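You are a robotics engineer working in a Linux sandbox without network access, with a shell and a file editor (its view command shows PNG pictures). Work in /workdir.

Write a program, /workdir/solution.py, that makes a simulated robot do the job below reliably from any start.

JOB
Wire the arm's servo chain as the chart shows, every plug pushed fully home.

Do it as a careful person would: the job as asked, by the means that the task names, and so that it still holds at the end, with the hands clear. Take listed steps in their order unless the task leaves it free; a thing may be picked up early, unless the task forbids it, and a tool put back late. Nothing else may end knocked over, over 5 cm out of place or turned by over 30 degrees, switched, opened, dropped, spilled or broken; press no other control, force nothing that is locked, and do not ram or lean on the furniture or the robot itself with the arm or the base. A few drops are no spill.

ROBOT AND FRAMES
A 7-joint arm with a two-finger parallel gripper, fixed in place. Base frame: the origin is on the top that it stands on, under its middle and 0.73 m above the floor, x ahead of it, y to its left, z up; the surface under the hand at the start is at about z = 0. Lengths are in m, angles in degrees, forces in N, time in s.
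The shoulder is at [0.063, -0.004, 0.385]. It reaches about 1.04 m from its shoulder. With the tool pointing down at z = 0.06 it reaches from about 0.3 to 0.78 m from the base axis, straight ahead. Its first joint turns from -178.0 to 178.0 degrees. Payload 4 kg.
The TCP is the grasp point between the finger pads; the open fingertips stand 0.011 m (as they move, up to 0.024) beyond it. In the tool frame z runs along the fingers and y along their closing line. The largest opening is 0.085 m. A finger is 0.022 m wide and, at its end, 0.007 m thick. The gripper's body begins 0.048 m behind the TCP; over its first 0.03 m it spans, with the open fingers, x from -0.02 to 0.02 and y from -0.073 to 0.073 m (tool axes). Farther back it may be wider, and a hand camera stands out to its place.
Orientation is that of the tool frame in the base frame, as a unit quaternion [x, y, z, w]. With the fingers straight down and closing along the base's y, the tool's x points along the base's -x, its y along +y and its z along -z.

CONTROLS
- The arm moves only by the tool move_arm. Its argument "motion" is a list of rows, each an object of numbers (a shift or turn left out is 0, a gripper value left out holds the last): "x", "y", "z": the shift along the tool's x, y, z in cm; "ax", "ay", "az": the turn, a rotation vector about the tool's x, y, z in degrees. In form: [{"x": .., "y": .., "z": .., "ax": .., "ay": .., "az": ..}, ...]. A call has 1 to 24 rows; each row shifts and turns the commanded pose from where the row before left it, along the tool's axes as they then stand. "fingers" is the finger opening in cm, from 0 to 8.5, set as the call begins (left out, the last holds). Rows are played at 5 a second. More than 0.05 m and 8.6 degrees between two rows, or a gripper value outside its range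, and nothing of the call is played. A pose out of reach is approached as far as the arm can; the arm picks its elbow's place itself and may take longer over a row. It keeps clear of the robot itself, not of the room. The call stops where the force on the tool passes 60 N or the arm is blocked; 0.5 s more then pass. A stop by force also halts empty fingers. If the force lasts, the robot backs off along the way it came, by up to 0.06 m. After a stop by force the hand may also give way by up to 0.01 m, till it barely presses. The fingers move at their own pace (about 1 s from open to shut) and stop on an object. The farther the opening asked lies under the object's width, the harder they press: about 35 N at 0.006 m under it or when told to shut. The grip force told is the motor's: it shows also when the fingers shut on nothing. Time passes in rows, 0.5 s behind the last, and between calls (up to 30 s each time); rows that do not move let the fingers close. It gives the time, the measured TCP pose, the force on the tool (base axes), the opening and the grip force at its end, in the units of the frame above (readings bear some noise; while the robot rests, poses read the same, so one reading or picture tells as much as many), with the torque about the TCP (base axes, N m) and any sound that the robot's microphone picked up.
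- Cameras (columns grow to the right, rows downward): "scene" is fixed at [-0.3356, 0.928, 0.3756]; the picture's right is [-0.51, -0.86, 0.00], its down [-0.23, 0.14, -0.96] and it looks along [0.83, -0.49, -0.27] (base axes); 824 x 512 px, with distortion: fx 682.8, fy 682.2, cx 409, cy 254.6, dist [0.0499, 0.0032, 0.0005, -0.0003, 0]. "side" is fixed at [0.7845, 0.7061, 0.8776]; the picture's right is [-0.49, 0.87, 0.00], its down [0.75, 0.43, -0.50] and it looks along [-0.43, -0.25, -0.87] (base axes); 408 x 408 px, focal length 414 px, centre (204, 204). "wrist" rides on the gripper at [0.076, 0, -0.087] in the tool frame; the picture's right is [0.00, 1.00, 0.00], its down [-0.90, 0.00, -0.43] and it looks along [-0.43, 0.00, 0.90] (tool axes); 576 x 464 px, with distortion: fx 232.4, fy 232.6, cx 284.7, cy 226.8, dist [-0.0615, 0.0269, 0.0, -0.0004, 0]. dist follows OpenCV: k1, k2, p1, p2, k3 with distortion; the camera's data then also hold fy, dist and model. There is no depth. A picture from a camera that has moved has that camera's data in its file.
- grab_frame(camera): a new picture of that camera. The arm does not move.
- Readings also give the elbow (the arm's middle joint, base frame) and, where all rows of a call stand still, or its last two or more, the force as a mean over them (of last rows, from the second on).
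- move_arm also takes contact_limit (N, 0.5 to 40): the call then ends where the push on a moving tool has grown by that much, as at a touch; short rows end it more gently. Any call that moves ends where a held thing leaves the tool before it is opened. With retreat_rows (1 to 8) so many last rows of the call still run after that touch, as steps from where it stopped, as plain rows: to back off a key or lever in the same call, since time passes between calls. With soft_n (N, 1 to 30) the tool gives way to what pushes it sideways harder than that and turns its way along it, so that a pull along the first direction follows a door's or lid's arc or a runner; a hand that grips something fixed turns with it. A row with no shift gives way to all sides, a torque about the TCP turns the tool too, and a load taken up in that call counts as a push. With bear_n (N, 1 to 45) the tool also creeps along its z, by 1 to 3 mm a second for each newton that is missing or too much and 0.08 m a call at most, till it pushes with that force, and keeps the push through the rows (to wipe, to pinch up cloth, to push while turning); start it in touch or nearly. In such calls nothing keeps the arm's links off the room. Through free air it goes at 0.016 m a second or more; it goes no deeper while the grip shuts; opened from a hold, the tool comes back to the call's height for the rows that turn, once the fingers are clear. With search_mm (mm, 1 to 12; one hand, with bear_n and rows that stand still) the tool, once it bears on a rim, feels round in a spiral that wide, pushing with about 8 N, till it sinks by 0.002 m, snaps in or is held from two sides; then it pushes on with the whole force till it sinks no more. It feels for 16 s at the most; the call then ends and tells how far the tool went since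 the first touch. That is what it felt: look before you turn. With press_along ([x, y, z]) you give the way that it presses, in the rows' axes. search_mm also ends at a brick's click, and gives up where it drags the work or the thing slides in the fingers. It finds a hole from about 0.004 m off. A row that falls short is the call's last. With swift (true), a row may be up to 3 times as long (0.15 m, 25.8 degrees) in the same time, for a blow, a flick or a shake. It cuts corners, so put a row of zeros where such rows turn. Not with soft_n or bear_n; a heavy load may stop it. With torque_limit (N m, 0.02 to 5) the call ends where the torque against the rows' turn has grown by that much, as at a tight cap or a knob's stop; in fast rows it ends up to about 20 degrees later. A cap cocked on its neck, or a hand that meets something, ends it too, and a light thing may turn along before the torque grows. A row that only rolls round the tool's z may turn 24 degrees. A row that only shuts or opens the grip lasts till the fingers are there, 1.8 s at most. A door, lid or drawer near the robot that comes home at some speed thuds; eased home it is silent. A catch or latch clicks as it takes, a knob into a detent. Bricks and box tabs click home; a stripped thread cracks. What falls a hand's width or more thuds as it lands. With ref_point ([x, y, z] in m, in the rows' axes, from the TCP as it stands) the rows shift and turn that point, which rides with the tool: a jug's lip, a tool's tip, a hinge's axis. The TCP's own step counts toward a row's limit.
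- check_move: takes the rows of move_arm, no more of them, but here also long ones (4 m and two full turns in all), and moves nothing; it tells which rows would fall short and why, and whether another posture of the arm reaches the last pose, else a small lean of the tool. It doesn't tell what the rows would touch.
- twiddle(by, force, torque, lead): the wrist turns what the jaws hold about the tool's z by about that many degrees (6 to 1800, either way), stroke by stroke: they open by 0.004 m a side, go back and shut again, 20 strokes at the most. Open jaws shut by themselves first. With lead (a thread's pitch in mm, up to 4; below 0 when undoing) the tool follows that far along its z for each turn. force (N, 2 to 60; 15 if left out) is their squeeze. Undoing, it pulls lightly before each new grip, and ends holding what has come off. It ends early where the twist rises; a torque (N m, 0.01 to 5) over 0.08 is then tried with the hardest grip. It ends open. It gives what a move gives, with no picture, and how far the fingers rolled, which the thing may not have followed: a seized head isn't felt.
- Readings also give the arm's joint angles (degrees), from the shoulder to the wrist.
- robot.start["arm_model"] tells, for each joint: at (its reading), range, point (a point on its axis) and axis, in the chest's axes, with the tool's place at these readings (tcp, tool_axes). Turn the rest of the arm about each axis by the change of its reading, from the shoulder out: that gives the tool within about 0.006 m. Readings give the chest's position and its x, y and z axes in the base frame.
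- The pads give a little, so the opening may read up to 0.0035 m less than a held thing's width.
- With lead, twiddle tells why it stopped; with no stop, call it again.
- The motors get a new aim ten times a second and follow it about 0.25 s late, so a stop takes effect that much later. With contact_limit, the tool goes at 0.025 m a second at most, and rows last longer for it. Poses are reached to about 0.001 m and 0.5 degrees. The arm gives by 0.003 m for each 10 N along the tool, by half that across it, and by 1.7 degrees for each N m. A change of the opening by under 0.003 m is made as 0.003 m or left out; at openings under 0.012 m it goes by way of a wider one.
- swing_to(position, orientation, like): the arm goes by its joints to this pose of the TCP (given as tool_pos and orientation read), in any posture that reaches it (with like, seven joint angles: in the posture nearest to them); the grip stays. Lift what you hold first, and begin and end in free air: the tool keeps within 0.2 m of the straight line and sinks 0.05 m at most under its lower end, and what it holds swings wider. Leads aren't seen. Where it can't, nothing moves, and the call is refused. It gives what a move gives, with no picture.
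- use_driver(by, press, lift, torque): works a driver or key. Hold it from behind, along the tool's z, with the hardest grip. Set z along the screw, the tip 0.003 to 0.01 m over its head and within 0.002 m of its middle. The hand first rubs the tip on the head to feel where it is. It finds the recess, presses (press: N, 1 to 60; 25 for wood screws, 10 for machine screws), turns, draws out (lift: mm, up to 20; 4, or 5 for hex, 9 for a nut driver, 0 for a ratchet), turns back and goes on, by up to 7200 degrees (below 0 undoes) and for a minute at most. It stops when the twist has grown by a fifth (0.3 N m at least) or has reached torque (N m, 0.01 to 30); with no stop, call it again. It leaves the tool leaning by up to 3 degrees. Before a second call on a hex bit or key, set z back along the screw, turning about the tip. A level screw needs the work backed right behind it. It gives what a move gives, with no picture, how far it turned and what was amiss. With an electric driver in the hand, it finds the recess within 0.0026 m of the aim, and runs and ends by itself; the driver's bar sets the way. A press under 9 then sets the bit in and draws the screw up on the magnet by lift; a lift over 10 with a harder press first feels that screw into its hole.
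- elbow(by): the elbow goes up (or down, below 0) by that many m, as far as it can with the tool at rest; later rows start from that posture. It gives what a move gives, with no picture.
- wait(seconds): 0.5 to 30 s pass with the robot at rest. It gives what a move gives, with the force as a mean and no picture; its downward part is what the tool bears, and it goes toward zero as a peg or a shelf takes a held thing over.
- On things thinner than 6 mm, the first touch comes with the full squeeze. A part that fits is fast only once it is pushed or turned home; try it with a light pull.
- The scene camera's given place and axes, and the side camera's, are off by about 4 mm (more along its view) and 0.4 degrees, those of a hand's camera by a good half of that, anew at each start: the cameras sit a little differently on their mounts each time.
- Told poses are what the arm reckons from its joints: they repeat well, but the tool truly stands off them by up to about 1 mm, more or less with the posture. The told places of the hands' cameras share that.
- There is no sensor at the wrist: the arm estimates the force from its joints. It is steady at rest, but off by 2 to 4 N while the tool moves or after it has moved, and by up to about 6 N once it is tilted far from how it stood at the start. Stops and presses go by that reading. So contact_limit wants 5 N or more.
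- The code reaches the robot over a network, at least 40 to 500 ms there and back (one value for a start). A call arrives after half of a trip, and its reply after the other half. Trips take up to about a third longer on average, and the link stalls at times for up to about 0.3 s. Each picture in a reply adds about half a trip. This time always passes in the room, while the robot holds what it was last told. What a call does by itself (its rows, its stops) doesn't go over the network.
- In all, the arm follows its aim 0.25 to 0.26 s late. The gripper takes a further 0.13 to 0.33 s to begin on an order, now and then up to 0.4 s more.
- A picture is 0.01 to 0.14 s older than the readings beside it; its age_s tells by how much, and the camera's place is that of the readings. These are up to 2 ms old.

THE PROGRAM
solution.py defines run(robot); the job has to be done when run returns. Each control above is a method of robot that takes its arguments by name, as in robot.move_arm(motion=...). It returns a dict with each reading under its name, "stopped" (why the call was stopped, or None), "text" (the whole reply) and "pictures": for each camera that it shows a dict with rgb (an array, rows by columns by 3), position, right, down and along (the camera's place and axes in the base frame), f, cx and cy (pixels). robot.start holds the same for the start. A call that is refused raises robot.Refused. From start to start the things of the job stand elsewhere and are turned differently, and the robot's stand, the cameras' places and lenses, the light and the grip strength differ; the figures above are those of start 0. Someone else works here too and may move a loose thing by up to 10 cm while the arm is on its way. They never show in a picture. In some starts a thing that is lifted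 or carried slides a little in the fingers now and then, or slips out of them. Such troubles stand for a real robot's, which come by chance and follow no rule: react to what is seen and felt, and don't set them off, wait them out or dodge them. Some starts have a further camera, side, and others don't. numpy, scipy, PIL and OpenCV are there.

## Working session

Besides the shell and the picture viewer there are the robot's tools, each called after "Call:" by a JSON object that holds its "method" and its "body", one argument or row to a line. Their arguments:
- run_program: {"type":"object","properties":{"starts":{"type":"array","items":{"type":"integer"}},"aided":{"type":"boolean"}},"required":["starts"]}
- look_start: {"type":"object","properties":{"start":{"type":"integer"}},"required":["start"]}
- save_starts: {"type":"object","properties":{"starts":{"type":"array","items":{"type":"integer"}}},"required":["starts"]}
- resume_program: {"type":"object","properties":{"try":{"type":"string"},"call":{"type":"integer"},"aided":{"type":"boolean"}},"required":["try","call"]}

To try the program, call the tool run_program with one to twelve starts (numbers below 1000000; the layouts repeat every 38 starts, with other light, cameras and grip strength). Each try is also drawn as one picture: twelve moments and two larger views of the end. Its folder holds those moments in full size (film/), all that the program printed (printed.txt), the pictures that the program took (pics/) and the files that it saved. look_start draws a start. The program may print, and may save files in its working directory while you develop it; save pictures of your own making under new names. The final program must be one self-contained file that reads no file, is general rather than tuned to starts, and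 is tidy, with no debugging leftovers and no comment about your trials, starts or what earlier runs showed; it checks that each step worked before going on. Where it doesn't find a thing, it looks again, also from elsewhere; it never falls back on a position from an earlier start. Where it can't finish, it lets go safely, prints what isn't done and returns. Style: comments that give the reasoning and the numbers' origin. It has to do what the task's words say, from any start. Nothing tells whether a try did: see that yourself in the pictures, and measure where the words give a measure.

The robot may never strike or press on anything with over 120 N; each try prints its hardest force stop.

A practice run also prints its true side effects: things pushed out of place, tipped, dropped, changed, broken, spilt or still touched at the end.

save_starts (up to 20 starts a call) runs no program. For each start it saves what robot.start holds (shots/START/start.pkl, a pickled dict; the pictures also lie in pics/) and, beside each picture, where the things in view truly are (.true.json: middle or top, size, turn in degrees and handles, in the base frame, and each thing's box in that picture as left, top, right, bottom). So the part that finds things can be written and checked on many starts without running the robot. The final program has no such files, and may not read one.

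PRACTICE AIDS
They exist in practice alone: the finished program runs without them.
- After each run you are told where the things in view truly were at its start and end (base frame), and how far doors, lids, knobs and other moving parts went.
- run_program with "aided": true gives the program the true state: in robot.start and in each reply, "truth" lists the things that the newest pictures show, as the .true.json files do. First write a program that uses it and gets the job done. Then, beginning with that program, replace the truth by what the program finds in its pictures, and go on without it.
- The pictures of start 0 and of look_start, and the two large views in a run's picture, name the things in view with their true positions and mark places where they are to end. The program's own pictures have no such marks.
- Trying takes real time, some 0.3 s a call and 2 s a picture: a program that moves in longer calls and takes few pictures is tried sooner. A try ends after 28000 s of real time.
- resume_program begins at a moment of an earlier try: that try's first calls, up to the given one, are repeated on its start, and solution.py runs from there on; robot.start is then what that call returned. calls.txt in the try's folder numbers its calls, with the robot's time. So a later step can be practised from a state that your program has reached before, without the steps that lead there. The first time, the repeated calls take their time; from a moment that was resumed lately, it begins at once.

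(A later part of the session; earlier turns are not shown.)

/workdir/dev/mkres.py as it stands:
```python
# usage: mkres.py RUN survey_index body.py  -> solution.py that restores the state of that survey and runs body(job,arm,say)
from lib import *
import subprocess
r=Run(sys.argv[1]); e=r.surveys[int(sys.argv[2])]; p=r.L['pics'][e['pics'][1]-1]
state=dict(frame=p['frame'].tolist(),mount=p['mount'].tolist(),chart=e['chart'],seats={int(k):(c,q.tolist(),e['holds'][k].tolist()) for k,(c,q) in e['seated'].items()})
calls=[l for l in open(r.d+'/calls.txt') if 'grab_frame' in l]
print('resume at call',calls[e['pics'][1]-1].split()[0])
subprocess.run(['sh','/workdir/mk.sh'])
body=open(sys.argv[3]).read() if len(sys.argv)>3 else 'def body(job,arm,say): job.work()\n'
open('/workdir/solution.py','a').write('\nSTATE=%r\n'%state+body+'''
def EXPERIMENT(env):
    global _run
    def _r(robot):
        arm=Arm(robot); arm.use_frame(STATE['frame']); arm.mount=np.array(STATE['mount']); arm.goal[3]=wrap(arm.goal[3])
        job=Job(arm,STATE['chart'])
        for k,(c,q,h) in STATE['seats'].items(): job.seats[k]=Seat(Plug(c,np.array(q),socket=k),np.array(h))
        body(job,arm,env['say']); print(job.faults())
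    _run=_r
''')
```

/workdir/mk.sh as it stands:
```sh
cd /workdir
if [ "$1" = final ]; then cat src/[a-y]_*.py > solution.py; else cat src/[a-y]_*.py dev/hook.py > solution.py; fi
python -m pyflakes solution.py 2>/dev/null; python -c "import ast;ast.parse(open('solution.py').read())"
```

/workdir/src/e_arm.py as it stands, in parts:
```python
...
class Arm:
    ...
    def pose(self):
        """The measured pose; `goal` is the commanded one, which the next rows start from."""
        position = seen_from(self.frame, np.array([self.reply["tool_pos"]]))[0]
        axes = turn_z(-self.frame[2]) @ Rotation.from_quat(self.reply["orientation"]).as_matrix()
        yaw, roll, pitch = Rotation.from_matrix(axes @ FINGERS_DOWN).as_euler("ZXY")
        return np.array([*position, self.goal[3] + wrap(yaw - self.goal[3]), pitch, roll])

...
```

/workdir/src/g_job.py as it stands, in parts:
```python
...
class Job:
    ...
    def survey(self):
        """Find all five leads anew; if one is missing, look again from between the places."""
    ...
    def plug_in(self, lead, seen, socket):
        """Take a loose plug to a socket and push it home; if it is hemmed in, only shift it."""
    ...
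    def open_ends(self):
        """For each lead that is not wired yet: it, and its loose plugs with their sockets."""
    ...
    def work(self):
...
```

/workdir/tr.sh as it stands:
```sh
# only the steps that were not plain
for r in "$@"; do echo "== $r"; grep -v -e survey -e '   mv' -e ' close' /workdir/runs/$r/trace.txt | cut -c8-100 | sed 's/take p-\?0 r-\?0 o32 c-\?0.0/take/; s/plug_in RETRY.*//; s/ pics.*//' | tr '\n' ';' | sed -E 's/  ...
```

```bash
                facing = wrap(2 * (yaw + skew)) / 2  # either way round will do
                pose = hand_pose(point, facing, pitch, roll, opening)
                grasp = Grasp(pose, opening, width, cost + extra)
                best = min(best, around.entered(arm, grasp, top, to_shift=True), key=by_cost)
        if best is not NO_GRASP:
            holds.append(best)
    return holds


def free_places(arm, around, lead, plug):
    """Ways to lay a plug nearby so that it can be picked, with their costs, the best first."""
    places = []
    cable = lead.cable_from(plug)
    for dx, dy, turn in grid(spread(0.09, 0.015), spread(0.09, 0.015), [0.0, 0.5, 1.0]):
        yaw = plug.pose[3] - turn * np.clip(plug.pose[3], -np.pi / 2, np.pi / 2)
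        x, y = plug.pose[:2] + (dx, dy)
        moved = Plug(plug.colour, np.array([x, y, BODY_HALF[2], yaw, 0, 0]))
        slack = CABLE_LENGTH - np.linalg.norm(moved.point(SLEEVE_END) - cable[-1])
        # In front of the rail, clear of seated plugs and short of the bench's edge.
        in_field = 0.055 < x < 0.21 and -0.03 < y < 0.59
        if not in_field or np.hypot(dx, dy) < 0.02 or slack < 0.08:
            continue
        pose = hand_pose(moved.point(0.004), yaw, 0, 0, ROOMY)
        gap = min(around.hard_gap(pose, ROOMY), around.cable_gap(pose, ROOMY),
                  around.room_for(moved))
        # Dragged through under a cable and carried back over it, the lead would wind round it.
        wound = len(around.cables_along(cable[round(0.08 / TRACE_STEP)], moved.pose, TRACE_STEP))
        effort = 6 * np.hypot(dx, dy) + 0.4 * abs(yaw - plug.pose[3])
        awkward = (0.8 * max(abs(yaw) - 1.4, 0) + 60 * max(0.015 - gap, 0)
                   + 20 * max(arm.overreach(pose) + 0.015, 0) + 0.8 * bool(wound))
        places.append((effort + awkward, moved))
    return sorted(places, key=lambda place: place[0])


def carried_to(hold, plug, moved):
    """Where the tool goes from its hold on a lead to take the plug, level, to another place."""
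    held = seen_from(plug.pose[[0, 1, 3]], hold[None, :3])
    yaw = hold[3] + moved.pose[3] - plug.pose[3]
    return np.array([*placed(moved.pose[[0, 1, 3]], held)[0], yaw, *hold[4:]])


def plan_shift(arm, around, lead, plug):
    """A hold, and a pose to drag it to, that leave the plug free to be picked; or None."""
    places = free_places(arm, around, lead, plug)
    plans = []
    for grasp in sorted(holds_for_shift(arm, around, lead, plug), key=by_cost)[:6]:
        for cost, moved in places[:40]:
            end = carried_to(grasp.pose, plug, moved)
            way = np.linspace(grasp.pose, end, 8)
            if (arm.reaches(end) and np.linalg.norm((end - grasp.pose)[:2]) > 0.02
                    and min(around.hard_gap(pose, grasp.width) for pose in way) > 0):
                # A high cable that the hand pushes along springs back over the plug.
                # A low one cannot, and would push the plug back instead.
                touches = [around.cable_gap(pose, grasp.width, under=0.018) < 0 for pose in way[2:]]
                pushed = np.linalg.norm((way[-1] - way[np.argmax(touches + [True]) + 1])[:2])
                plans.append((grasp.cost + cost + 20 * pushed, grasp, end))
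    return min(plans, key=lambda plan: plan[0])[1:] if plans else None


def plan_squaring(arm, around, seat, socket):
    """The tool pose that lays the held plug on a free place before its socket, or None."""
    home = home_point(socket)
    in_hand = (home - seat[:3]) @ tool_axes(seat)
    offsets = grid(np.arange(0.04, 0.13, 0.01), spread(0.08, 0.01))
    for offset in sorted(offsets, key=np.linalg.norm):
        plug = Plug("white", np.array([*(home[:2] + offset), BODY_HALF[2], 0, 0, 0]))
        pose = plug.pose + (0, 0, 0, 0, seat[4], 0)
        pose = shifted(pose, -tool_axes(pose) @ in_hand)
        gap = min(around.room_for(plug) - 0.002, around.hard_gap(pose, PLUG_WIDTH),
                  around.cable_gap(pose, PLUG_WIDTH))
        if gap > 0.003 and arm.reaches(pose):
            return pose
    return None
EOF
cat > src/g_job.py <<'EOF'


# ---------------------------------------------------------------------------- the job

class Retry(Exception):
    """A step did not work out; the hand is empty, and a new look will tell how to go on."""


def locate_rail(arm):
    """Find the rail, work in its frame from then on, and return the servos' numbers."""
    views = [View(picture, on_hand=name == "wrist")
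             for name, picture in arm.robot.start["pictures"].items()]
    rough = find_rail(views)
    high = arm.goal.copy()
    high[2] = max(high[2], 0.33)  # the fingers pass over the chart, which is 0.265 m high
    arm.move(arm.drawn_in(high), fingers=WIDE_OPEN)
    bearing = np.arctan2(high[1], high[0])
    for swing in np.radians([0, 45, -45, -90, 90]):
        if rough is not None:
            break
        arm.move(np.array([*(0.5 * heading(bearing + swing) + 0.4 * UP), high[3] + swing, 0, 0]))
        views.append(View(arm.picture()))
        rough = find_rail(views)
    if rough is None:
        raise Trouble("the rail of modules is not to be seen")
    arm.use_frame(rough)
    # From 0.41 m the whole rail is in the picture. The later places are for a second look.
    for x, y in ((0.09, 0.25), (0.09, 0.10), (0.17, 0.20), (0.03, 0.35)):
        arm.move(arm.drawn_in(camera_pose((x, y, 0.41))))
        arm.raise_elbow()
        rough = find_rail([View(arm.picture())])
        if rough is None:
            continue
        arm.use_frame(rough)
        pictures = []
        for along, yaw in zip(np.linspace(0.06, 0.46, 5), np.radians([30, -30, 0, 30, -30])):
            # From 0.21 m, half way between above and in front.
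            eye = (0, along, SOCKET_Z) + 0.21 * np.sqrt(0.5) * (heading(yaw) + UP)
            arm.move(arm.drawn_in(camera_pose(eye, yaw, np.radians(25))))
            pictures.append(arm.picture())
        measured = measure_rail(pictures, rough)
        if measured is None:
            continue
        arm.use_frame(measured[0])
        arm.mount = measured[1]
        numbers = read_servo_numbers([View(picture, *measured) for picture in pictures])
        if numbers is not None:
            return numbers
    raise Trouble("the sockets or the servos' numbers could not be made out")


def connections(numbers):
    """The chart's leads, for servos that stand in this order: name, colour and two sockets."""
    inlet = {number: BUS_SOCKET + 1 + 2 * place for place, number in enumerate(numbers)}
    chart = [("battery DC to controller DC", "red", DC_SOCKETS),
             ("BUS to 1 IN", "white", (BUS_SOCKET, inlet[1]))]
    for number in (1, 2, 3):
        name = f"{number} OUT to {number + 1} IN"
        chart.append((name, "white", (inlet[number] + 1, inlet[number + 1])))
    return chart


def socket_ends(lead, sockets):
    """Which plug goes to which socket, so that the loop between them is not twisted."""
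    steps = np.diff(lead.cable, axis=0)
    angles = np.unwrap(np.arctan2(steps[:, 1], steps[:, 0]))
    # From the first socket along the rail, a loop turns left by half a turn.
    # Where the cable is nearly straight, the plugs' places along the rail decide.
    leftwards = angles[-1] - angles[0] + 3 * (lead.plugs[1].pose[1] - lead.plugs[0].pose[1])
    return list(zip(lead.plugs, sorted(sockets, reverse=bool(leftwards < 0))))


def left_behind(mate, socket):
    """How a plug will lie once the other end of its lead is in this socket.

    It slides a little towards the rail and turns its tail to the top of the loop, which
    is about half a cable's length out.
    """
    x, y = 0.85 * mate.pose[0], mate.pose[1]
    yaw = np.arctan2(0.6 * (SOCKET_Y[socket] - y), max(0.17 - x, 0.01))
    return Plug(mate.colour, np.array([x, y, BODY_HALF[2], yaw, 0, 0]))


@dataclass
class Seat:
    """A plug that has snapped into its socket."""
    plug: Plug
    hold: np.ndarray  # the tool's pose that pushed it home
    gap: float = 0.0  # by how much it seems to stand out
    fit: float = 1.0  # how well it matches a plug that is square in the socket
    # An unlatched plug stands out by 3 mm and often askew; gaps are seen to 1.5 mm.
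    most_gap: float = 0.002
    least_fit: float = 0.72
    undisturbed: bool = True  # no lead was handled since it was last pushed

    @property
    def looks_home(self):
        return self.gap <= self.most_gap and self.fit >= self.least_fit


class Job:
    """Looks, decides on one step, does it, and looks again, till the chain is wired."""

    # The hand camera's place and the hand's pitch in degrees: a row straight over the
    # sockets and a row over the bench's edge, so that most places are seen from three sides.
    SURVEY = [(0.05, 0.04, 0.30, -10), (0.24, 0.13, 0.32, -3), (0.05, 0.26, 0.30, -10),
              (0.24, 0.39, 0.32, -3), (0.05, 0.48, 0.30, -10)]
    GUARD = 8  # N: above the force reading's drift, and about what pulls a plug out
    ON_SIDE = 0.01545  # the fingers read 15.9 mm across an upright plug, 15.0 on its side
    OVER_PLUG = 0.017 * UP  # lifts the fingertips from a hold to above a lying plug
    PATIENCE = 14  # steps in a row that bring no further plug home: four rounds of tries

    def __init__(self, arm, chart):
        self.arm, self.chart = arm, chart
        self.partner = {a: b for _, _, pair in chart for a, b in (pair, pair[::-1])}
        self.seats = {}  # by socket, in the order that they were filled
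        self.joined = set()  # sockets that were seen to have one cable with their partner
        self.plugs, self.leads, self.views = [], [], []  # as of the last survey
        self.tries = collections.Counter()  # by socket

    # -- looking

    def survey(self):
        """Find all five leads anew; if one is missing, look again from between the places."""
        arm, findings = self.arm, []
        for offset in ((0, 0, 0), (0.05, 0.07, -0.03), (0.02, -0.08, -0.02)):
            views = []
            for *eye, pitch in self.SURVEY if arm.goal[1] < RAIL_MIDDLE else self.SURVEY[::-1]:
                pose = arm.drawn_in(camera_pose(np.add(eye, offset), 0.0, np.radians(pitch)))
                arm.move(pose, fingers=WIDE_OPEN)
                views.append(arm.look())
            plugs, leads = [], []
            for colour in NOSE:
                evidence = Evidence(views, colour)
                if not findings:
                    self.check_seats(evidence)
                seated = [seat.plug for seat in self.seats.values() if seat.plug.colour == colour]
                count = sum(kind == colour for _, kind, _ in self.chart)
                found, paired = find_leads(evidence, seated, self.leads, count)
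                plugs += found
                leads += paired
            doubt = len(self.chart) - len(leads) + (self.mismatched(leads) is not None)
            cost = 2 * UNPAIRED * doubt + sum(lead.cost for lead in leads)
            findings.append((cost, plugs, leads, views))
            if not doubt:
                break
        _, self.plugs, self.leads, self.views = min(findings, key=lambda finding: finding[0])
        self.joined &= set(self.seats)
        for _, _, pair in self.chart:
            if any(lead.sockets == set(pair) for lead in self.leads):
                self.joined.update(pair)

    def check_seats(self, evidence):
        """Note how far each seated plug stands out, and forget those that have come out."""
        for socket, seat in list(self.seats.items()):
            plug = seat.plug
            if plug.colour == evidence.colour:
                outline = Outline(evidence, plug.pose[:3], 0.0007)
                gaps = np.arange(0.0, NOSE[plug.colour], 0.0005)
                fits = [outline.contrast(shifted(plug.pose, (gap, 0, 0))) for gap in gaps]
                seat.gap, seat.fit = gaps[np.argmax(fits)], max(fits)
                if seat.fit < 0.3:  # 0.6 to 0.9 with a plug, about 0 without
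                    print(f"The plug has come out of socket {socket}.")
                    del self.seats[socket]

    def mismatched(self, leads):
        """The later of two seats that should be joined but hold two different leads, or None."""
        halves = [lead.sockets for lead in leads]
        for socket in reversed(self.seats):
            if {socket} in halves and {self.partner[socket]} in halves:
                return self.seats[socket]
        return None

    def around(self, *own):
        return Surroundings(self.plugs, self.leads, *own)

    def look_closely(self, plug, pose):
        """The plug as two near views show it; the second is from over the grasp's pose."""
        arm, axes = self.arm, tool_axes(pose)
        over = shifted(pose, -0.085 * axes[:, 2])  # the open fingers stay above the modules
        asides = [shifted(over, side * axes[:, 1] + 0.015 * UP) for side in (-0.06, 0.06)]
        arm.move(arm.drawn_in(min(asides, key=arm.overreach)))
        arm.raise_elbow()
        views = [arm.look()]
        arm.move(arm.drawn_in(over))
        views.append(arm.look())
        near, both = (Outline(Evidence(some, plug.colour), plug.pose[:3], 0.001)
                      for some in (views, views + self.views))
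        found = both.plug_near(plug.pose)
        if near.contrast(found.pose) < 0.5 or np.linalg.norm((found.pose - plug.pose)[:2]) > 0.006:
            raise Retry("the plug is no longer where it was seen")
        return found

    # -- handling

    def take(self, grasp):
        """Close the fingers at the grasp, and check by their opening what they hold."""
        arm, way = self.arm, grasp.way_in
        back = -tool_axes(grasp.pose)[:, 2]
        arm.move(shifted(way[0], 0.075 * back), fingers=grasp.opening, rest=2)
        landed = arm.move(*way, contact_limit=10)
        if landed:
            arm.grip(0.0)
        # The pads give by up to 3.5 mm, and a cable caught beside the thing adds 4 mm.
        if not landed or not grasp.width - 0.0035 < arm.opening < grasp.width + 0.003:
            way_back = (shifted(pose, self.OVER_PLUG) for pose in (arm.goal, way[0]))
            self.let_go(grasp.opening, *way_back)
            raise Retry("the fingers did not close on the lead alone")

    def expect_plug(self, otherwise):
        """Check that a plug is still between the fingers."""
        if abs(self.arm.opening - PLUG_WIDTH) > 0.003:
            self.let_go(NARROW)
            raise Retry(otherwise)

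    def let_go(self, opening, *way_out):
        """Open no wider than needed, go this way, and then leave along the fingers.

        A cable that is bent round a finger clings to it and would tear its plugs out.
        If the hand feels one, it gives way to its pull till the cable falls off.
        """
        arm = self.arm
        arm.grip(opening)
        arm.move(*way_out, contact_limit=self.GUARD)
        low = arm.goal
        for _ in range(4):
            idle = arm.force
            clear = shifted(low, (low[2] - CLEAR_HEIGHT) * tool_axes(low)[:, 2])
            if arm.move(clear, contact_limit=self.GUARD):
                return
            pull = (arm.force - idle) * (1, 1, 0)
            low = shifted(low, 0.03 * pull / max(np.linalg.norm(pull), 1.0))
            low[[0, 2]] = np.maximum(low[[0, 2]], 0.05)  # off the seated plugs and the bench
            arm.move(low, contact_limit=self.GUARD)
        raise Trouble("the hand is caught in a cable")

    def shift(self, lead, plug):
        """Drag a plug along the bench to where it can be picked."""
        arm, around = self.arm, self.around(plug)
        plan = plan_shift(arm, around, lead, plug)
        if plan is None:
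            raise Retry("no way to get at the plug")
        grasp, end = plan
        self.look_closely(plug, grasp.pose)
        self.take(grasp)
        way = (shifted(pose, 0.002 * UP) for pose in (grasp.pose, end))
        arm.move(*way, contact_limit=self.GUARD)
        # A plug that its cable turns back may jam between jaws that open only a little.
        wider = [opening for opening in (0.038, 0.048) if around.hard_gap(end, opening) > 0]
        # Back the same way, just over the plug, so that any cable pushed along lies slack again.
        way_back = [shifted(pose, self.OVER_PLUG)
                    for pose in (arm.goal, grasp.pose, grasp.way_in[0])]
        self.let_go(max([grasp.opening] + wider), *way_back)

    def plug_in(self, lead, seen, socket):
        """Take a loose plug to a socket and push it home; if it is hemmed in, only shift it."""
        arm, around = self.arm, self.around(seen)
        grasp = plan_pick(arm, around, seen, socket)
        if grasp is not None:
            plug = self.look_closely(seen, grasp.pose)
            grasp = plan_pick(arm, around, plug, socket)
        if grasp is None:
            self.shift(lead, seen)
            return
        seat = seat_pose(arm, around, plug, grasp.pose, socket)
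        self.take(grasp)
        # The plug lies in the hand as the hand really stood, but centred between the pads.
        missed = (arm.pose - grasp.pose)[:3] @ tool_axes(grasp.pose) * (1, 0, 1)
        seat = shifted(seat, tool_axes(seat) @ missed)
        # Out as the jaws came in, but never nose first, and back from under any cable.
        tail = heading(plug.pose[3])
        out = grasp.entry - min(grasp.entry @ tail, 0.0) * tail
        free = shifted(grasp.pose, out + around.over_nose(plug, out) * tail + 0.001 * UP)
        free = arm.drawn_in(free)
        front = shifted(seat, (NOSE[plug.colour] + 0.012, 0, 0))
        rise = around.carry_height(free, front)
        way_out = [grasp.way_in[1], shifted(grasp.pose, out), free,
                   shifted(free, max(rise - plug.pose[2] - out[2], 0) * UP)]
        if plug.colour == "white" and arm.opening < self.ON_SIDE:
            self.turn_over(lead, plug, grasp.pose, way_out)
            raise Retry("the plug lay on its side")
        over_front = shifted(front, (rise - SOCKET_Z) * UP)
        carried = arm.move(*way_out, over_front, front, contact_limit=self.GUARD)
        self.expect_plug("the plug slipped out of the fingers")
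        seat = self.push_home(seat, socket, plug.colour, around) if carried else None
        if seat is not None:
            pose = np.array([*home_point(socket), 0, 0, seat[5]])
            self.seats[socket] = Seat(Plug(plug.colour, pose, socket=socket), seat)
            self.let_go(NARROW)
            return
        # Lay it back where it was, to take it afresh.
        above = arm.goal.copy()
        above[2] = max(above[2], way_out[-1][2])
        arm.move(above, way_out[-1], shifted(free, -out[2] * UP), contact_limit=self.GUARD)
        self.let_go(grasp.opening)
        raise Retry("the plug did not go in as it was held" if carried else "the cable was caught")

    def turn_over(self, lead, plug, hold, way_out):
        """Right a held plug that lay on its side, as it does where its loop stands on edge.

        Drawn away from its mate the loop lies flat, and let go just over the bench the
        plug follows it. Which side is its top does not show, so the hand leans by turns.
        """
        arm, mate = self.arm, lead.mate(plug)
        ends = []
        for cost, moved in free_places(arm, self.around(plug), lead, plug):
            apart = min(np.linalg.norm(moved.pose[:2] - mate.pose[:2]), 0.12)
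            ends.append((cost - 15 * apart, carried_to(hold, plug, moved)))
        end = min(ends, key=lambda end: end[0], default=(0.0, hold))[1]
        roll = np.radians(30) * (-1) ** self.tries.total()
        low = arm.drawn_in(hand_pose(fingertips(end) + 0.014 * UP, end[3], end[4], roll, NARROW))
        over = np.array([*low[:2], way_out[-1][2], *low[3:]])
        arm.move(*way_out, over, low, contact_limit=self.GUARD)
        self.let_go(0.04)

    def push_home(self, seat, socket, colour, around):
        """Push the held plug in till it snaps; the pose that did it, or None with it drawn back."""
        arm, nose = self.arm, NOSE[colour]
        tip = socket_point(socket) - (nose, 0, 0)
        # The socket takes a nose that is up to 2 mm off and 4 degrees askew.
        offsets = ((0, 0), (0, 0), (0, 0.003), (0, -0.003), (0.002, 0), (-0.002, 0))
        for attempt, offset in enumerate(offsets):
            if attempt == 1:
                seat = self.square_up(seat, socket, around)
            aim = shifted(seat, (0, *offset))
            before = shifted(aim, (nose + 0.005, 0, 0))
            arm.move(before, step=0.01)
            aim[1:3] += (arm.goal - arm.pose)[1:3]  # against the cable's pull
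            outcome, gap = self.press(aim, nose, rim=nose - 0.0022)
            # A plug that is tilted in the fingers wedges; rocked the right way it slides on.
            for pitch in np.radians([6, -6, 12]):
                if outcome == "stuck":
                    outcome, gap = self.press(rocked(aim, tip, pitch), gap)
            if outcome == "stuck" and nose - gap > 0.008:
                outcome, gap = self.press_afresh(seat, gap)
            if outcome == "home":
                return seat
            arm.move(before, step=0.008)
            if outcome == "slid" or (outcome == "stuck" and attempt):
                break
        return None

    def square_up(self, seat, socket, around):
        """Press the plug flat on the bench, as it may have tilted or slid in the fingers.

        Returns the pose that seats it as it then lies in the hand.
        """
        arm, low = self.arm, plan_squaring(self.arm, around, seat, socket)
        if low is None:
            return seat
        high = shifted(low, (SOCKET_Z + 0.004 - BODY_HALF[2]) * UP)
        arm.move(high, contact_limit=self.GUARD)
        arm.move(low, step=0.01, contact_limit=15)
        arm.grip(arm.opening - 0.0022)  # a seventh of the full squeeze lets it turn in the pads
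        arm.move(shifted(low, -0.0035 * UP), step=0.004, pressing=True)
        arm.grip(0.0)
        seat = shifted(seat, tool_axes(seat) @ tool_axes(low).T @ UP * (arm.pose[2] - low[2]))
        arm.move(high, shifted(seat, (0.03, 0, 0)), step=0.02)
        self.expect_plug("the plug slipped out of the fingers")
        return seat

    def press(self, seat, gap, rim=np.inf):
        """Push ever harder over this gap to the seat and ease off; the outcome and the gap left.

        The plug ends "home", "blocked" with a gap over `rim`, "stuck" inside the socket,
        or it has "slid" back between the pads.
        """
        arm, outcome = self.arm, "stuck"
        idle = arm.force[0]
        goal = shifted(seat, (gap, 0, 0))
        # A plug needs up to 24 N and some friction; from about 30 N on it slides in the pads.
        for wanted in (13, 18, 23, 27, 30):
            # The arm gives 0.7 mm and tips by 0.09 degrees for each N.
            goal[0] -= 0.0007 * max(wanted - (arm.force[0] - idle), 2)
            goal[4] = seat[4] + np.radians(0.09) * wanted * (wanted > 13)
            arm.move(goal.copy(), step=0.004, pressing=True)
            gap = arm.pose[0] - seat[0]
            if arm.hears("snap"):
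                outcome = "home"
            elif arm.force[0] - idle > 13 and gap > rim:
                outcome = "blocked"
            elif gap < -0.003:
                outcome = "slid"
            if outcome != "stuck":
                break
        arm.move(shifted(seat, (gap, 0, 0)), step=0.005, pressing=True)
        return outcome, gap

    def press_afresh(self, seat, gap):
        """Let go of a plug that is in deep enough to stay, hold it anew and press again."""
        arm, gap = self.arm, max(gap, 0.003)
        arm.grip(PLUG_WIDTH + 0.004)
        arm.move(shifted(seat, (gap, 0, 0)), step=0.005)
        arm.grip(0.0)
        self.expect_plug("the plug fell out of the socket")
        return self.press(seat, gap)

    def take_seated(self, seat):
        """Hold a plug that is in its socket."""
        hold = Grasp(shifted(seat.hold, (seat.gap, 0, 0)), NARROW, PLUG_WIDTH, 0.0, np.zeros(3))
        grasp = self.around(seat.plug).entered(self.arm, hold, SOCKET_Z + BODY_HALF[2])
        if grasp.cost == np.inf:
            grasp = hold  # the touch stops the hand if there is no room
        self.arm.move(shifted(grasp.pose, 0.12 * UP))
        self.arm.raise_elbow()
        self.take(grasp)

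    def push_again(self, seat):
        """Push a plug that may have been drawn out a little."""
        seat.undisturbed = True
        self.take_seated(seat)
        if self.press(seat.hold, seat.gap)[0] != "home":
            # No snap under the full force: if it stays as it is, it was home already.
            seat.most_gap = np.clip(seat.gap + 0.001, 0.002, 0.0035)
            seat.least_fit = min(seat.fit - 0.1, seat.least_fit)
        self.let_go(NARROW)

    def pull_out(self, seat):
        """Draw a plug out of its socket and lay it down in front."""
        self.take_seated(seat)
        out = shifted(self.arm.goal, (0.04, 0, 0))
        self.arm.move(out, step=0.008)
        del self.seats[seat.plug.socket]
        down = shifted(out, (0.02, 0, BODY_HALF[2] + 0.003 - SOCKET_Z))
        self.arm.move(down, contact_limit=self.GUARD)
        self.let_go(NARROW)

    # -- deciding

    def open_ends(self):
        """For each lead that is not wired yet: it, and its loose plugs with their sockets."""
        for lead in self.leads:
            if len(lead.sockets) == 1:
                seated, loose = sorted(lead.plugs, key=lambda plug: plug.socket is None)
                if self.partner[seated.socket] not in self.seats:
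                    yield lead, [(loose, self.partner[seated.socket])]
        for colour in NOSE:
            leads = [lead for lead in self.leads
                     if lead.plugs[0].colour == colour and not lead.sockets]
            pairs = [pair for _, kind, pair in self.chart
                     if kind == colour and self.seats.keys().isdisjoint(pair)]
            # The white leads are all alike, so each goes to the sockets that it lies nearest to.
            ways = np.subtract.outer([sum(plug.pose[1] for plug in lead.plugs) for lead in leads],
                                     [SOCKET_Y[list(pair)].sum() for pair in pairs])
            for i, j in zip(*optimize.linear_sum_assignment(ways ** 2)):
                yield leads[i], socket_ends(leads[i], pairs[j])

    def next_move(self):
        """The lead, plug and socket to go on with.

        The chart says what is joined to what, not when. So a begun lead is finished, and
        of the others one comes first whose loop will not lie over loose plugs. Each plug
        so covered costs 1, and the other costs are weighed against that.
        """
        def effort(plug, socket, *own):
            grasp = plan_pick(self.arm, self.around(*own), plug, socket)
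            return 2.0 if grasp is None else min(grasp.cost, 2.0)

        choices = []
        for lead, ends in self.open_ends():
            others = [other for other in self.leads if other is not lead]
            loose = np.array([plug.pose[1] for other in others for plug in other.plugs
                              if plug.socket is None])
            # A lead drags along what lies across it, so the one with the shorter way goes first.
            crossed = any(distance.cdist(lead.cable[:, :2], other.cable[:, :2]).min() < TRACE_STEP
                          for other in others if not other.sockets)
            dragging = crossed * max(abs(plug.pose[1] - SOCKET_Y[socket]) for plug, socket in ends)
            for (plug, socket), (mate, last) in zip(ends, ends[::-1]):
                low, high = sorted(SOCKET_Y[[socket, self.partner[socket]]])
                # The jaws need 30 mm beside a plug.
                cost = ramp(np.minimum(loose - low, high - loose), -0.03, 0.01).sum()
                cost += 0.3 * effort(plug, socket, plug) + 0.4 * self.tries[socket]
                if mate is plug:
                    cost -= 2.0
                else:
                    # The mate must not end under the first plug; once tied it is hard to shift.
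                    apart = abs(mate.pose[1] - SOCKET_Y[socket])
                    cost += 0.6 * effort(left_behind(mate, socket), last, plug, mate)
                    cost += ramp(apart, 0.055, 0.025) - apart + 12 * dragging
                choices.append((cost, lead, plug, socket))
        if not choices:
            raise Retry("a lead was not found")
        return min(choices, key=lambda choice: choice[0])[1:]

    def faults(self):
        """What is not as the chart shows, in words."""
        faults = []
        for name, _, pair in self.chart:
            if not self.seats.keys() >= set(pair):
                faults.append(f"{name} is not plugged in")
            elif not all(self.seats[socket].looks_home for socket in pair):
                faults.append(f"a plug of {name} is not fully home")
            elif not self.joined >= set(pair):
                faults.append(f"the cable of {name} could not be followed from end to end")
        return faults

    def disturbed(self):
        return [seat for _, seat in sorted(self.seats.items()) if not seat.undisturbed]

    def step(self):
        """Mend what has come loose or is wrong, or else see to the next plug."""
        proud = [seat for seat in self.seats.values() if not seat.looks_home]
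        wrong = self.mismatched(self.leads)
        if proud:
            self.push_again(proud[0])
        elif wrong is not None:
            self.pull_out(wrong)
        elif not self.faults():
            # A tug on a cable can draw a plug out by 1 mm, which is too little to be seen.
            for seat in self.disturbed():
                self.push_again(seat)
        else:
            lead, plug, socket = self.next_move()
            for seat in self.seats.values():
                seat.undisturbed = False
            self.tries[socket] += 1
            # After two failures the same grasp is unlikely to do better: change how it lies.
            if self.tries[socket] % 3 == 0:
                self.shift(lead, plug)
            else:
                self.plug_in(lead, plug, socket)

    def work(self):
        most, setbacks = 0, 0
        self.survey()
        while setbacks < self.PATIENCE and (self.faults() or self.disturbed()):
            try:
                self.step()
            except Retry as reason:
                print(f"Looking again: {reason}.")
            self.survey()
            setbacks = 0 if len(self.seats) > most else setbacks + 1
            most = max(most, len(self.seats))


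def run(robot):
    arm, job = Arm(robot), None
    try:
        job = Job(arm, connections(locate_rail(arm)))
        job.work()
    except (Trouble, robot.Refused) as reason:
        print(f"Stopped: {reason}.")
        arm.withdraw()
    faults = job.faults() if job else ["nothing is wired"]
    print(f"Not done: {'; '.join(faults)}." if faults else "The chain is wired, all plugs home.")
EOF
sh mk.sh final; awk 'length>100 {print FILENAME": "FNR": "$0}' solution.py; wc -l solution.py
cat > dev/lint.py <<'EOF'
import ast,re,builtins
s=open('/workdir/solution.py').read(); t=ast.parse(s)
defs=set(); 
for n in ast.walk(t):
    if isinstance(n,(ast.FunctionDef,ast.ClassDef)): defs.add(n.name)
    if isinstance(n,ast.Name) and isinstance(n.ctx,ast.Store): defs.add(n.id)
    if isinstance(n,ast.arg): defs.add(n.arg)
    if isinstance(n,ast.alias): defs.add(n.asname or n.name)
    if isinstance(n,ast.ExceptHandler) and n.name: defs.add(n.name)
used={n.id for n in ast.walk(t) if isinstance(n,ast.Name) and isinstance(n.ctx,ast.Load)}
attrs={n.attr for n in ast.walk(t) if isinstance(n,ast.Attribute) and isinstance(n.ctx,ast.Load)}
print('undefined',used-defs-set(dir(builtins))); print('unused',defs-used-attrs)
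print('blank runs',[m.start() for m in re.finditer(r'\n{4,}',s)])
EOF
python dev/lint.py
```

```text
1749 solution.py
undefined set()
unused {'_', '__init__', 'run'}
blank runs [18034, 42273]
```

```bash
cd /workdir; python - <<'EOF'
import glob
fs=sorted(glob.glob('src/[a-y]_*.py'))
for i,f in enumerate(fs):
    s=open(f).read().strip('\n')+'\n'
    open(f,'w').write(('\n\n' if i else '')+s)
EOF
sh mk.sh final; python dev/lint.py; sed -i 's/wrapm(Job,.square_up.,sq)/wrapm(Job,"square_up",sq)/' dev/hook.py; cp -r src dev/src_v28
cat > dev/body_pull.py <<'EOF'
def body(job,arm,say):
    # wire two leads wrongly on purpose, then let the program mend it
    job.survey()
    ends=[(l,e) for l,e in job.open_ends() if l.plugs[0].colour=='white']
    byp={tuple(sorted(s for _,s in e)):(l,e) for l,e in ends}
    l,e=byp[(8,9)]; p=[p for p,s in e if s==9][0]; job.plug_in(l,p,9); job.survey()
    l=max((l for l in job.leads if not l.sockets),key=lambda l:sum(p.pose[1] for p in l.plugs))
    p=max(l.plugs,key=lambda p:p.pose[1]); job.plug_in(l,p,8)
    job.work()
EOF
cd dev; python mkres.py 027_start67 0 body_pull.py
```

```text
undefined set()
unused {'__init__', '_', 'run'}
blank runs []
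resume at call 24
```

Call:
{"method": "resume_program", "body": {
  "try": "027_start67",
  "call": 24
}}

```text
start 67: the program ran to its end; ended at 1035 s after 479 calls; force stops 0; side effects: none; picture: runs/028_start67/film.png
truly, at the start (base frame, m): power lead middle [0.537, 0.701, 0.003]; power plug middle [0.571, 0.603, 0.008], turned 180.0 degrees; power plug middle [0.522, 0.595, 0.008], turned -172.0 degrees; bus lead middle [0.526, 0.61, 0.003]; bus plug middle [0.521, 0.503, 0.008], turned 164.0 degrees; bus plug middle [0.475, 0.516, 0.008], turned 165.0 degrees; bus lead middle [0.312, 0.599, 0.003]; bus plug middle [0.339, 0.506, 0.008], turned -160.0 degrees; bus plug middle [0.294, 0.489, 0.008], turned -160.0 degrees; bus lead middle [0.269, 0.664, 0.003]; bus plug middle [0.256, 0.557, 0.008], turned 160.0 degrees; bus plug middle [0.211, 0.573, 0.008], turned 160.0 degrees; bus lead middle [0.164, 0.565, 0.003]; bus plug middle [0.199, 0.463, 0.008], turned -174.0 degrees; bus plug middle [0.151, 0.459, 0.008], turned -174.0 degrees; wiring chart middle [0.415, 0.226, 0.133], turned 173.0 degrees
truly, at the end (base frame, m): power lead middle [0.551, 0.527, 0.022]; power plug middle [0.595, 0.427, 0.042], turned -180.0 degrees; power plug middle [0.507, 0.427, 0.042], turned -180.0 degrees; bus lead middle [0.385, 0.52, 0.025]; bus plug middle [0.473, 0.425, 0.042], turned -180.0 degrees; bus plug middle [0.297, 0.425, 0.042], turned -180.0 degrees; bus lead middle [0.345, 0.521, 0.021]; bus plug middle [0.399, 0.425, 0.042], turned -180.0 degrees; bus plug middle [0.263, 0.425, 0.042], turned -180.0 degrees; bus lead middle [0.28, 0.52, 0.023]; bus plug middle [0.365, 0.425, 0.042], turned -180.0 degrees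; bus plug middle [0.195, 0.425, 0.042], turned -180.0 degrees; bus lead middle [0.131, 0.527, 0.022]; bus plug middle [0.161, 0.425, 0.042], turned -180.0 degrees; bus plug middle [0.093, 0.425, 0.042], turned -180.0 degrees; wiring chart middle [0.415, 0.226, 0.133], turned 173.0 degrees
[]
```

```bash
cd /workdir; sed -i "s/| cut -c1-330; done/| grep -v -E '^[0-9]+<-[^;]*; take( p-?[0-9]+ r-?0 o[0-9]+ c0.[0-4])? w1[56].[0-9]; home;\$' | sed -E 's\/ take( p-?[0-9]+ r-?[0-9]+ o26 c[01].[0-9])? w1[56].[0-9]; stuck-?[0-3]; AGAIN[0-9] g[0-9.]+;\/\/g' | cut -c1-330; done/" tr.sh; sh tr.sh 028_start67; grep -v '   mv' runs/028_start67/trace.txt | cut -c1-150 | sed -n 1,24p; sh mk.sh
```

```text
== 028_start67
 take w15.8; home; take w15.8; home; re2; take p0 r0 o26 c0.2 w15.8; !pop; PULLED8;
7<-(72 436 8|9); take p0 r0 o32 c0.6 w15.8 e0,32,12; home;
0<-(184 24 8|41); take p0 r-15 o26 c1.2 w17.5; home;
1<-(112 180 8|-62); take p6 r0 o26 c0.7 w15.8; stuck3; home;
  47.2 survey 0 pics 0 5 cpu 10 q3=-1 costs [7, 8, 8, 11, 10] [] gaps 
  61.7  close (45.4 444.6 7.5|5 0 0) pics 5
  69.8  take p0 r0 o32 c0.0 w15.8
  81.8  home
 101.1 survey 1 pics 8 13 cpu 9 q3=-3 costs [7, 8, 9, 11, 10] [[9]] gaps 9:0.0/0.92
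 115.0  close (160.1 382.9 7.5|-20 0 0) pics 13
 122.9  take p0 r0 o32 c-0.0 w15.8
 137.6  home
 199.7 survey 2 pics 16 31 cpu 33 q3=-2 costs [7, 8, 7, 12, 10] [[9], [8]] gaps 9:0.0/0.92 8:0.0/0.91
 199.7  re2
 222.2  take p0 r0 o26 c0.2 w15.8
 224.1  !pop
 234.6  PULLED8
 245.4 survey 3 pics 31 36 cpu 11 q3=-2 costs [8, 7, 8, 11, 10] [[9]] gaps 9:0.0/0.92
 245.4 next 8<-(48 398 8|22)
 261.5  close (48.6 397.9 7.5|22 0 0) pics 36
 269.3  take p0 r0 o26 c0.2 w15.8
 280.1  home
 297.9 survey 4 pics 39 44 cpu 14 q3=1 costs [8, 7, 8, 11, 10] [[8, 9]] gaps 9:0.0/0.93 8:2.0/0.91
 297.9 next 6<-(76 302 8|20)
 318.4  close (75.7 301.5 7.5|20 0 0) pics 44
 328.1  take p0 r0 o32 c-0.0 w15.8
 339.3  home
 357.5 survey 5 pics 47 52 cpu 15 q3=2 costs [8, 8, 7, 11, 10] [[8, 9], [6]] gaps 9:0.0/0.91 8:2.0/0.91 6:0.0/0.93
```

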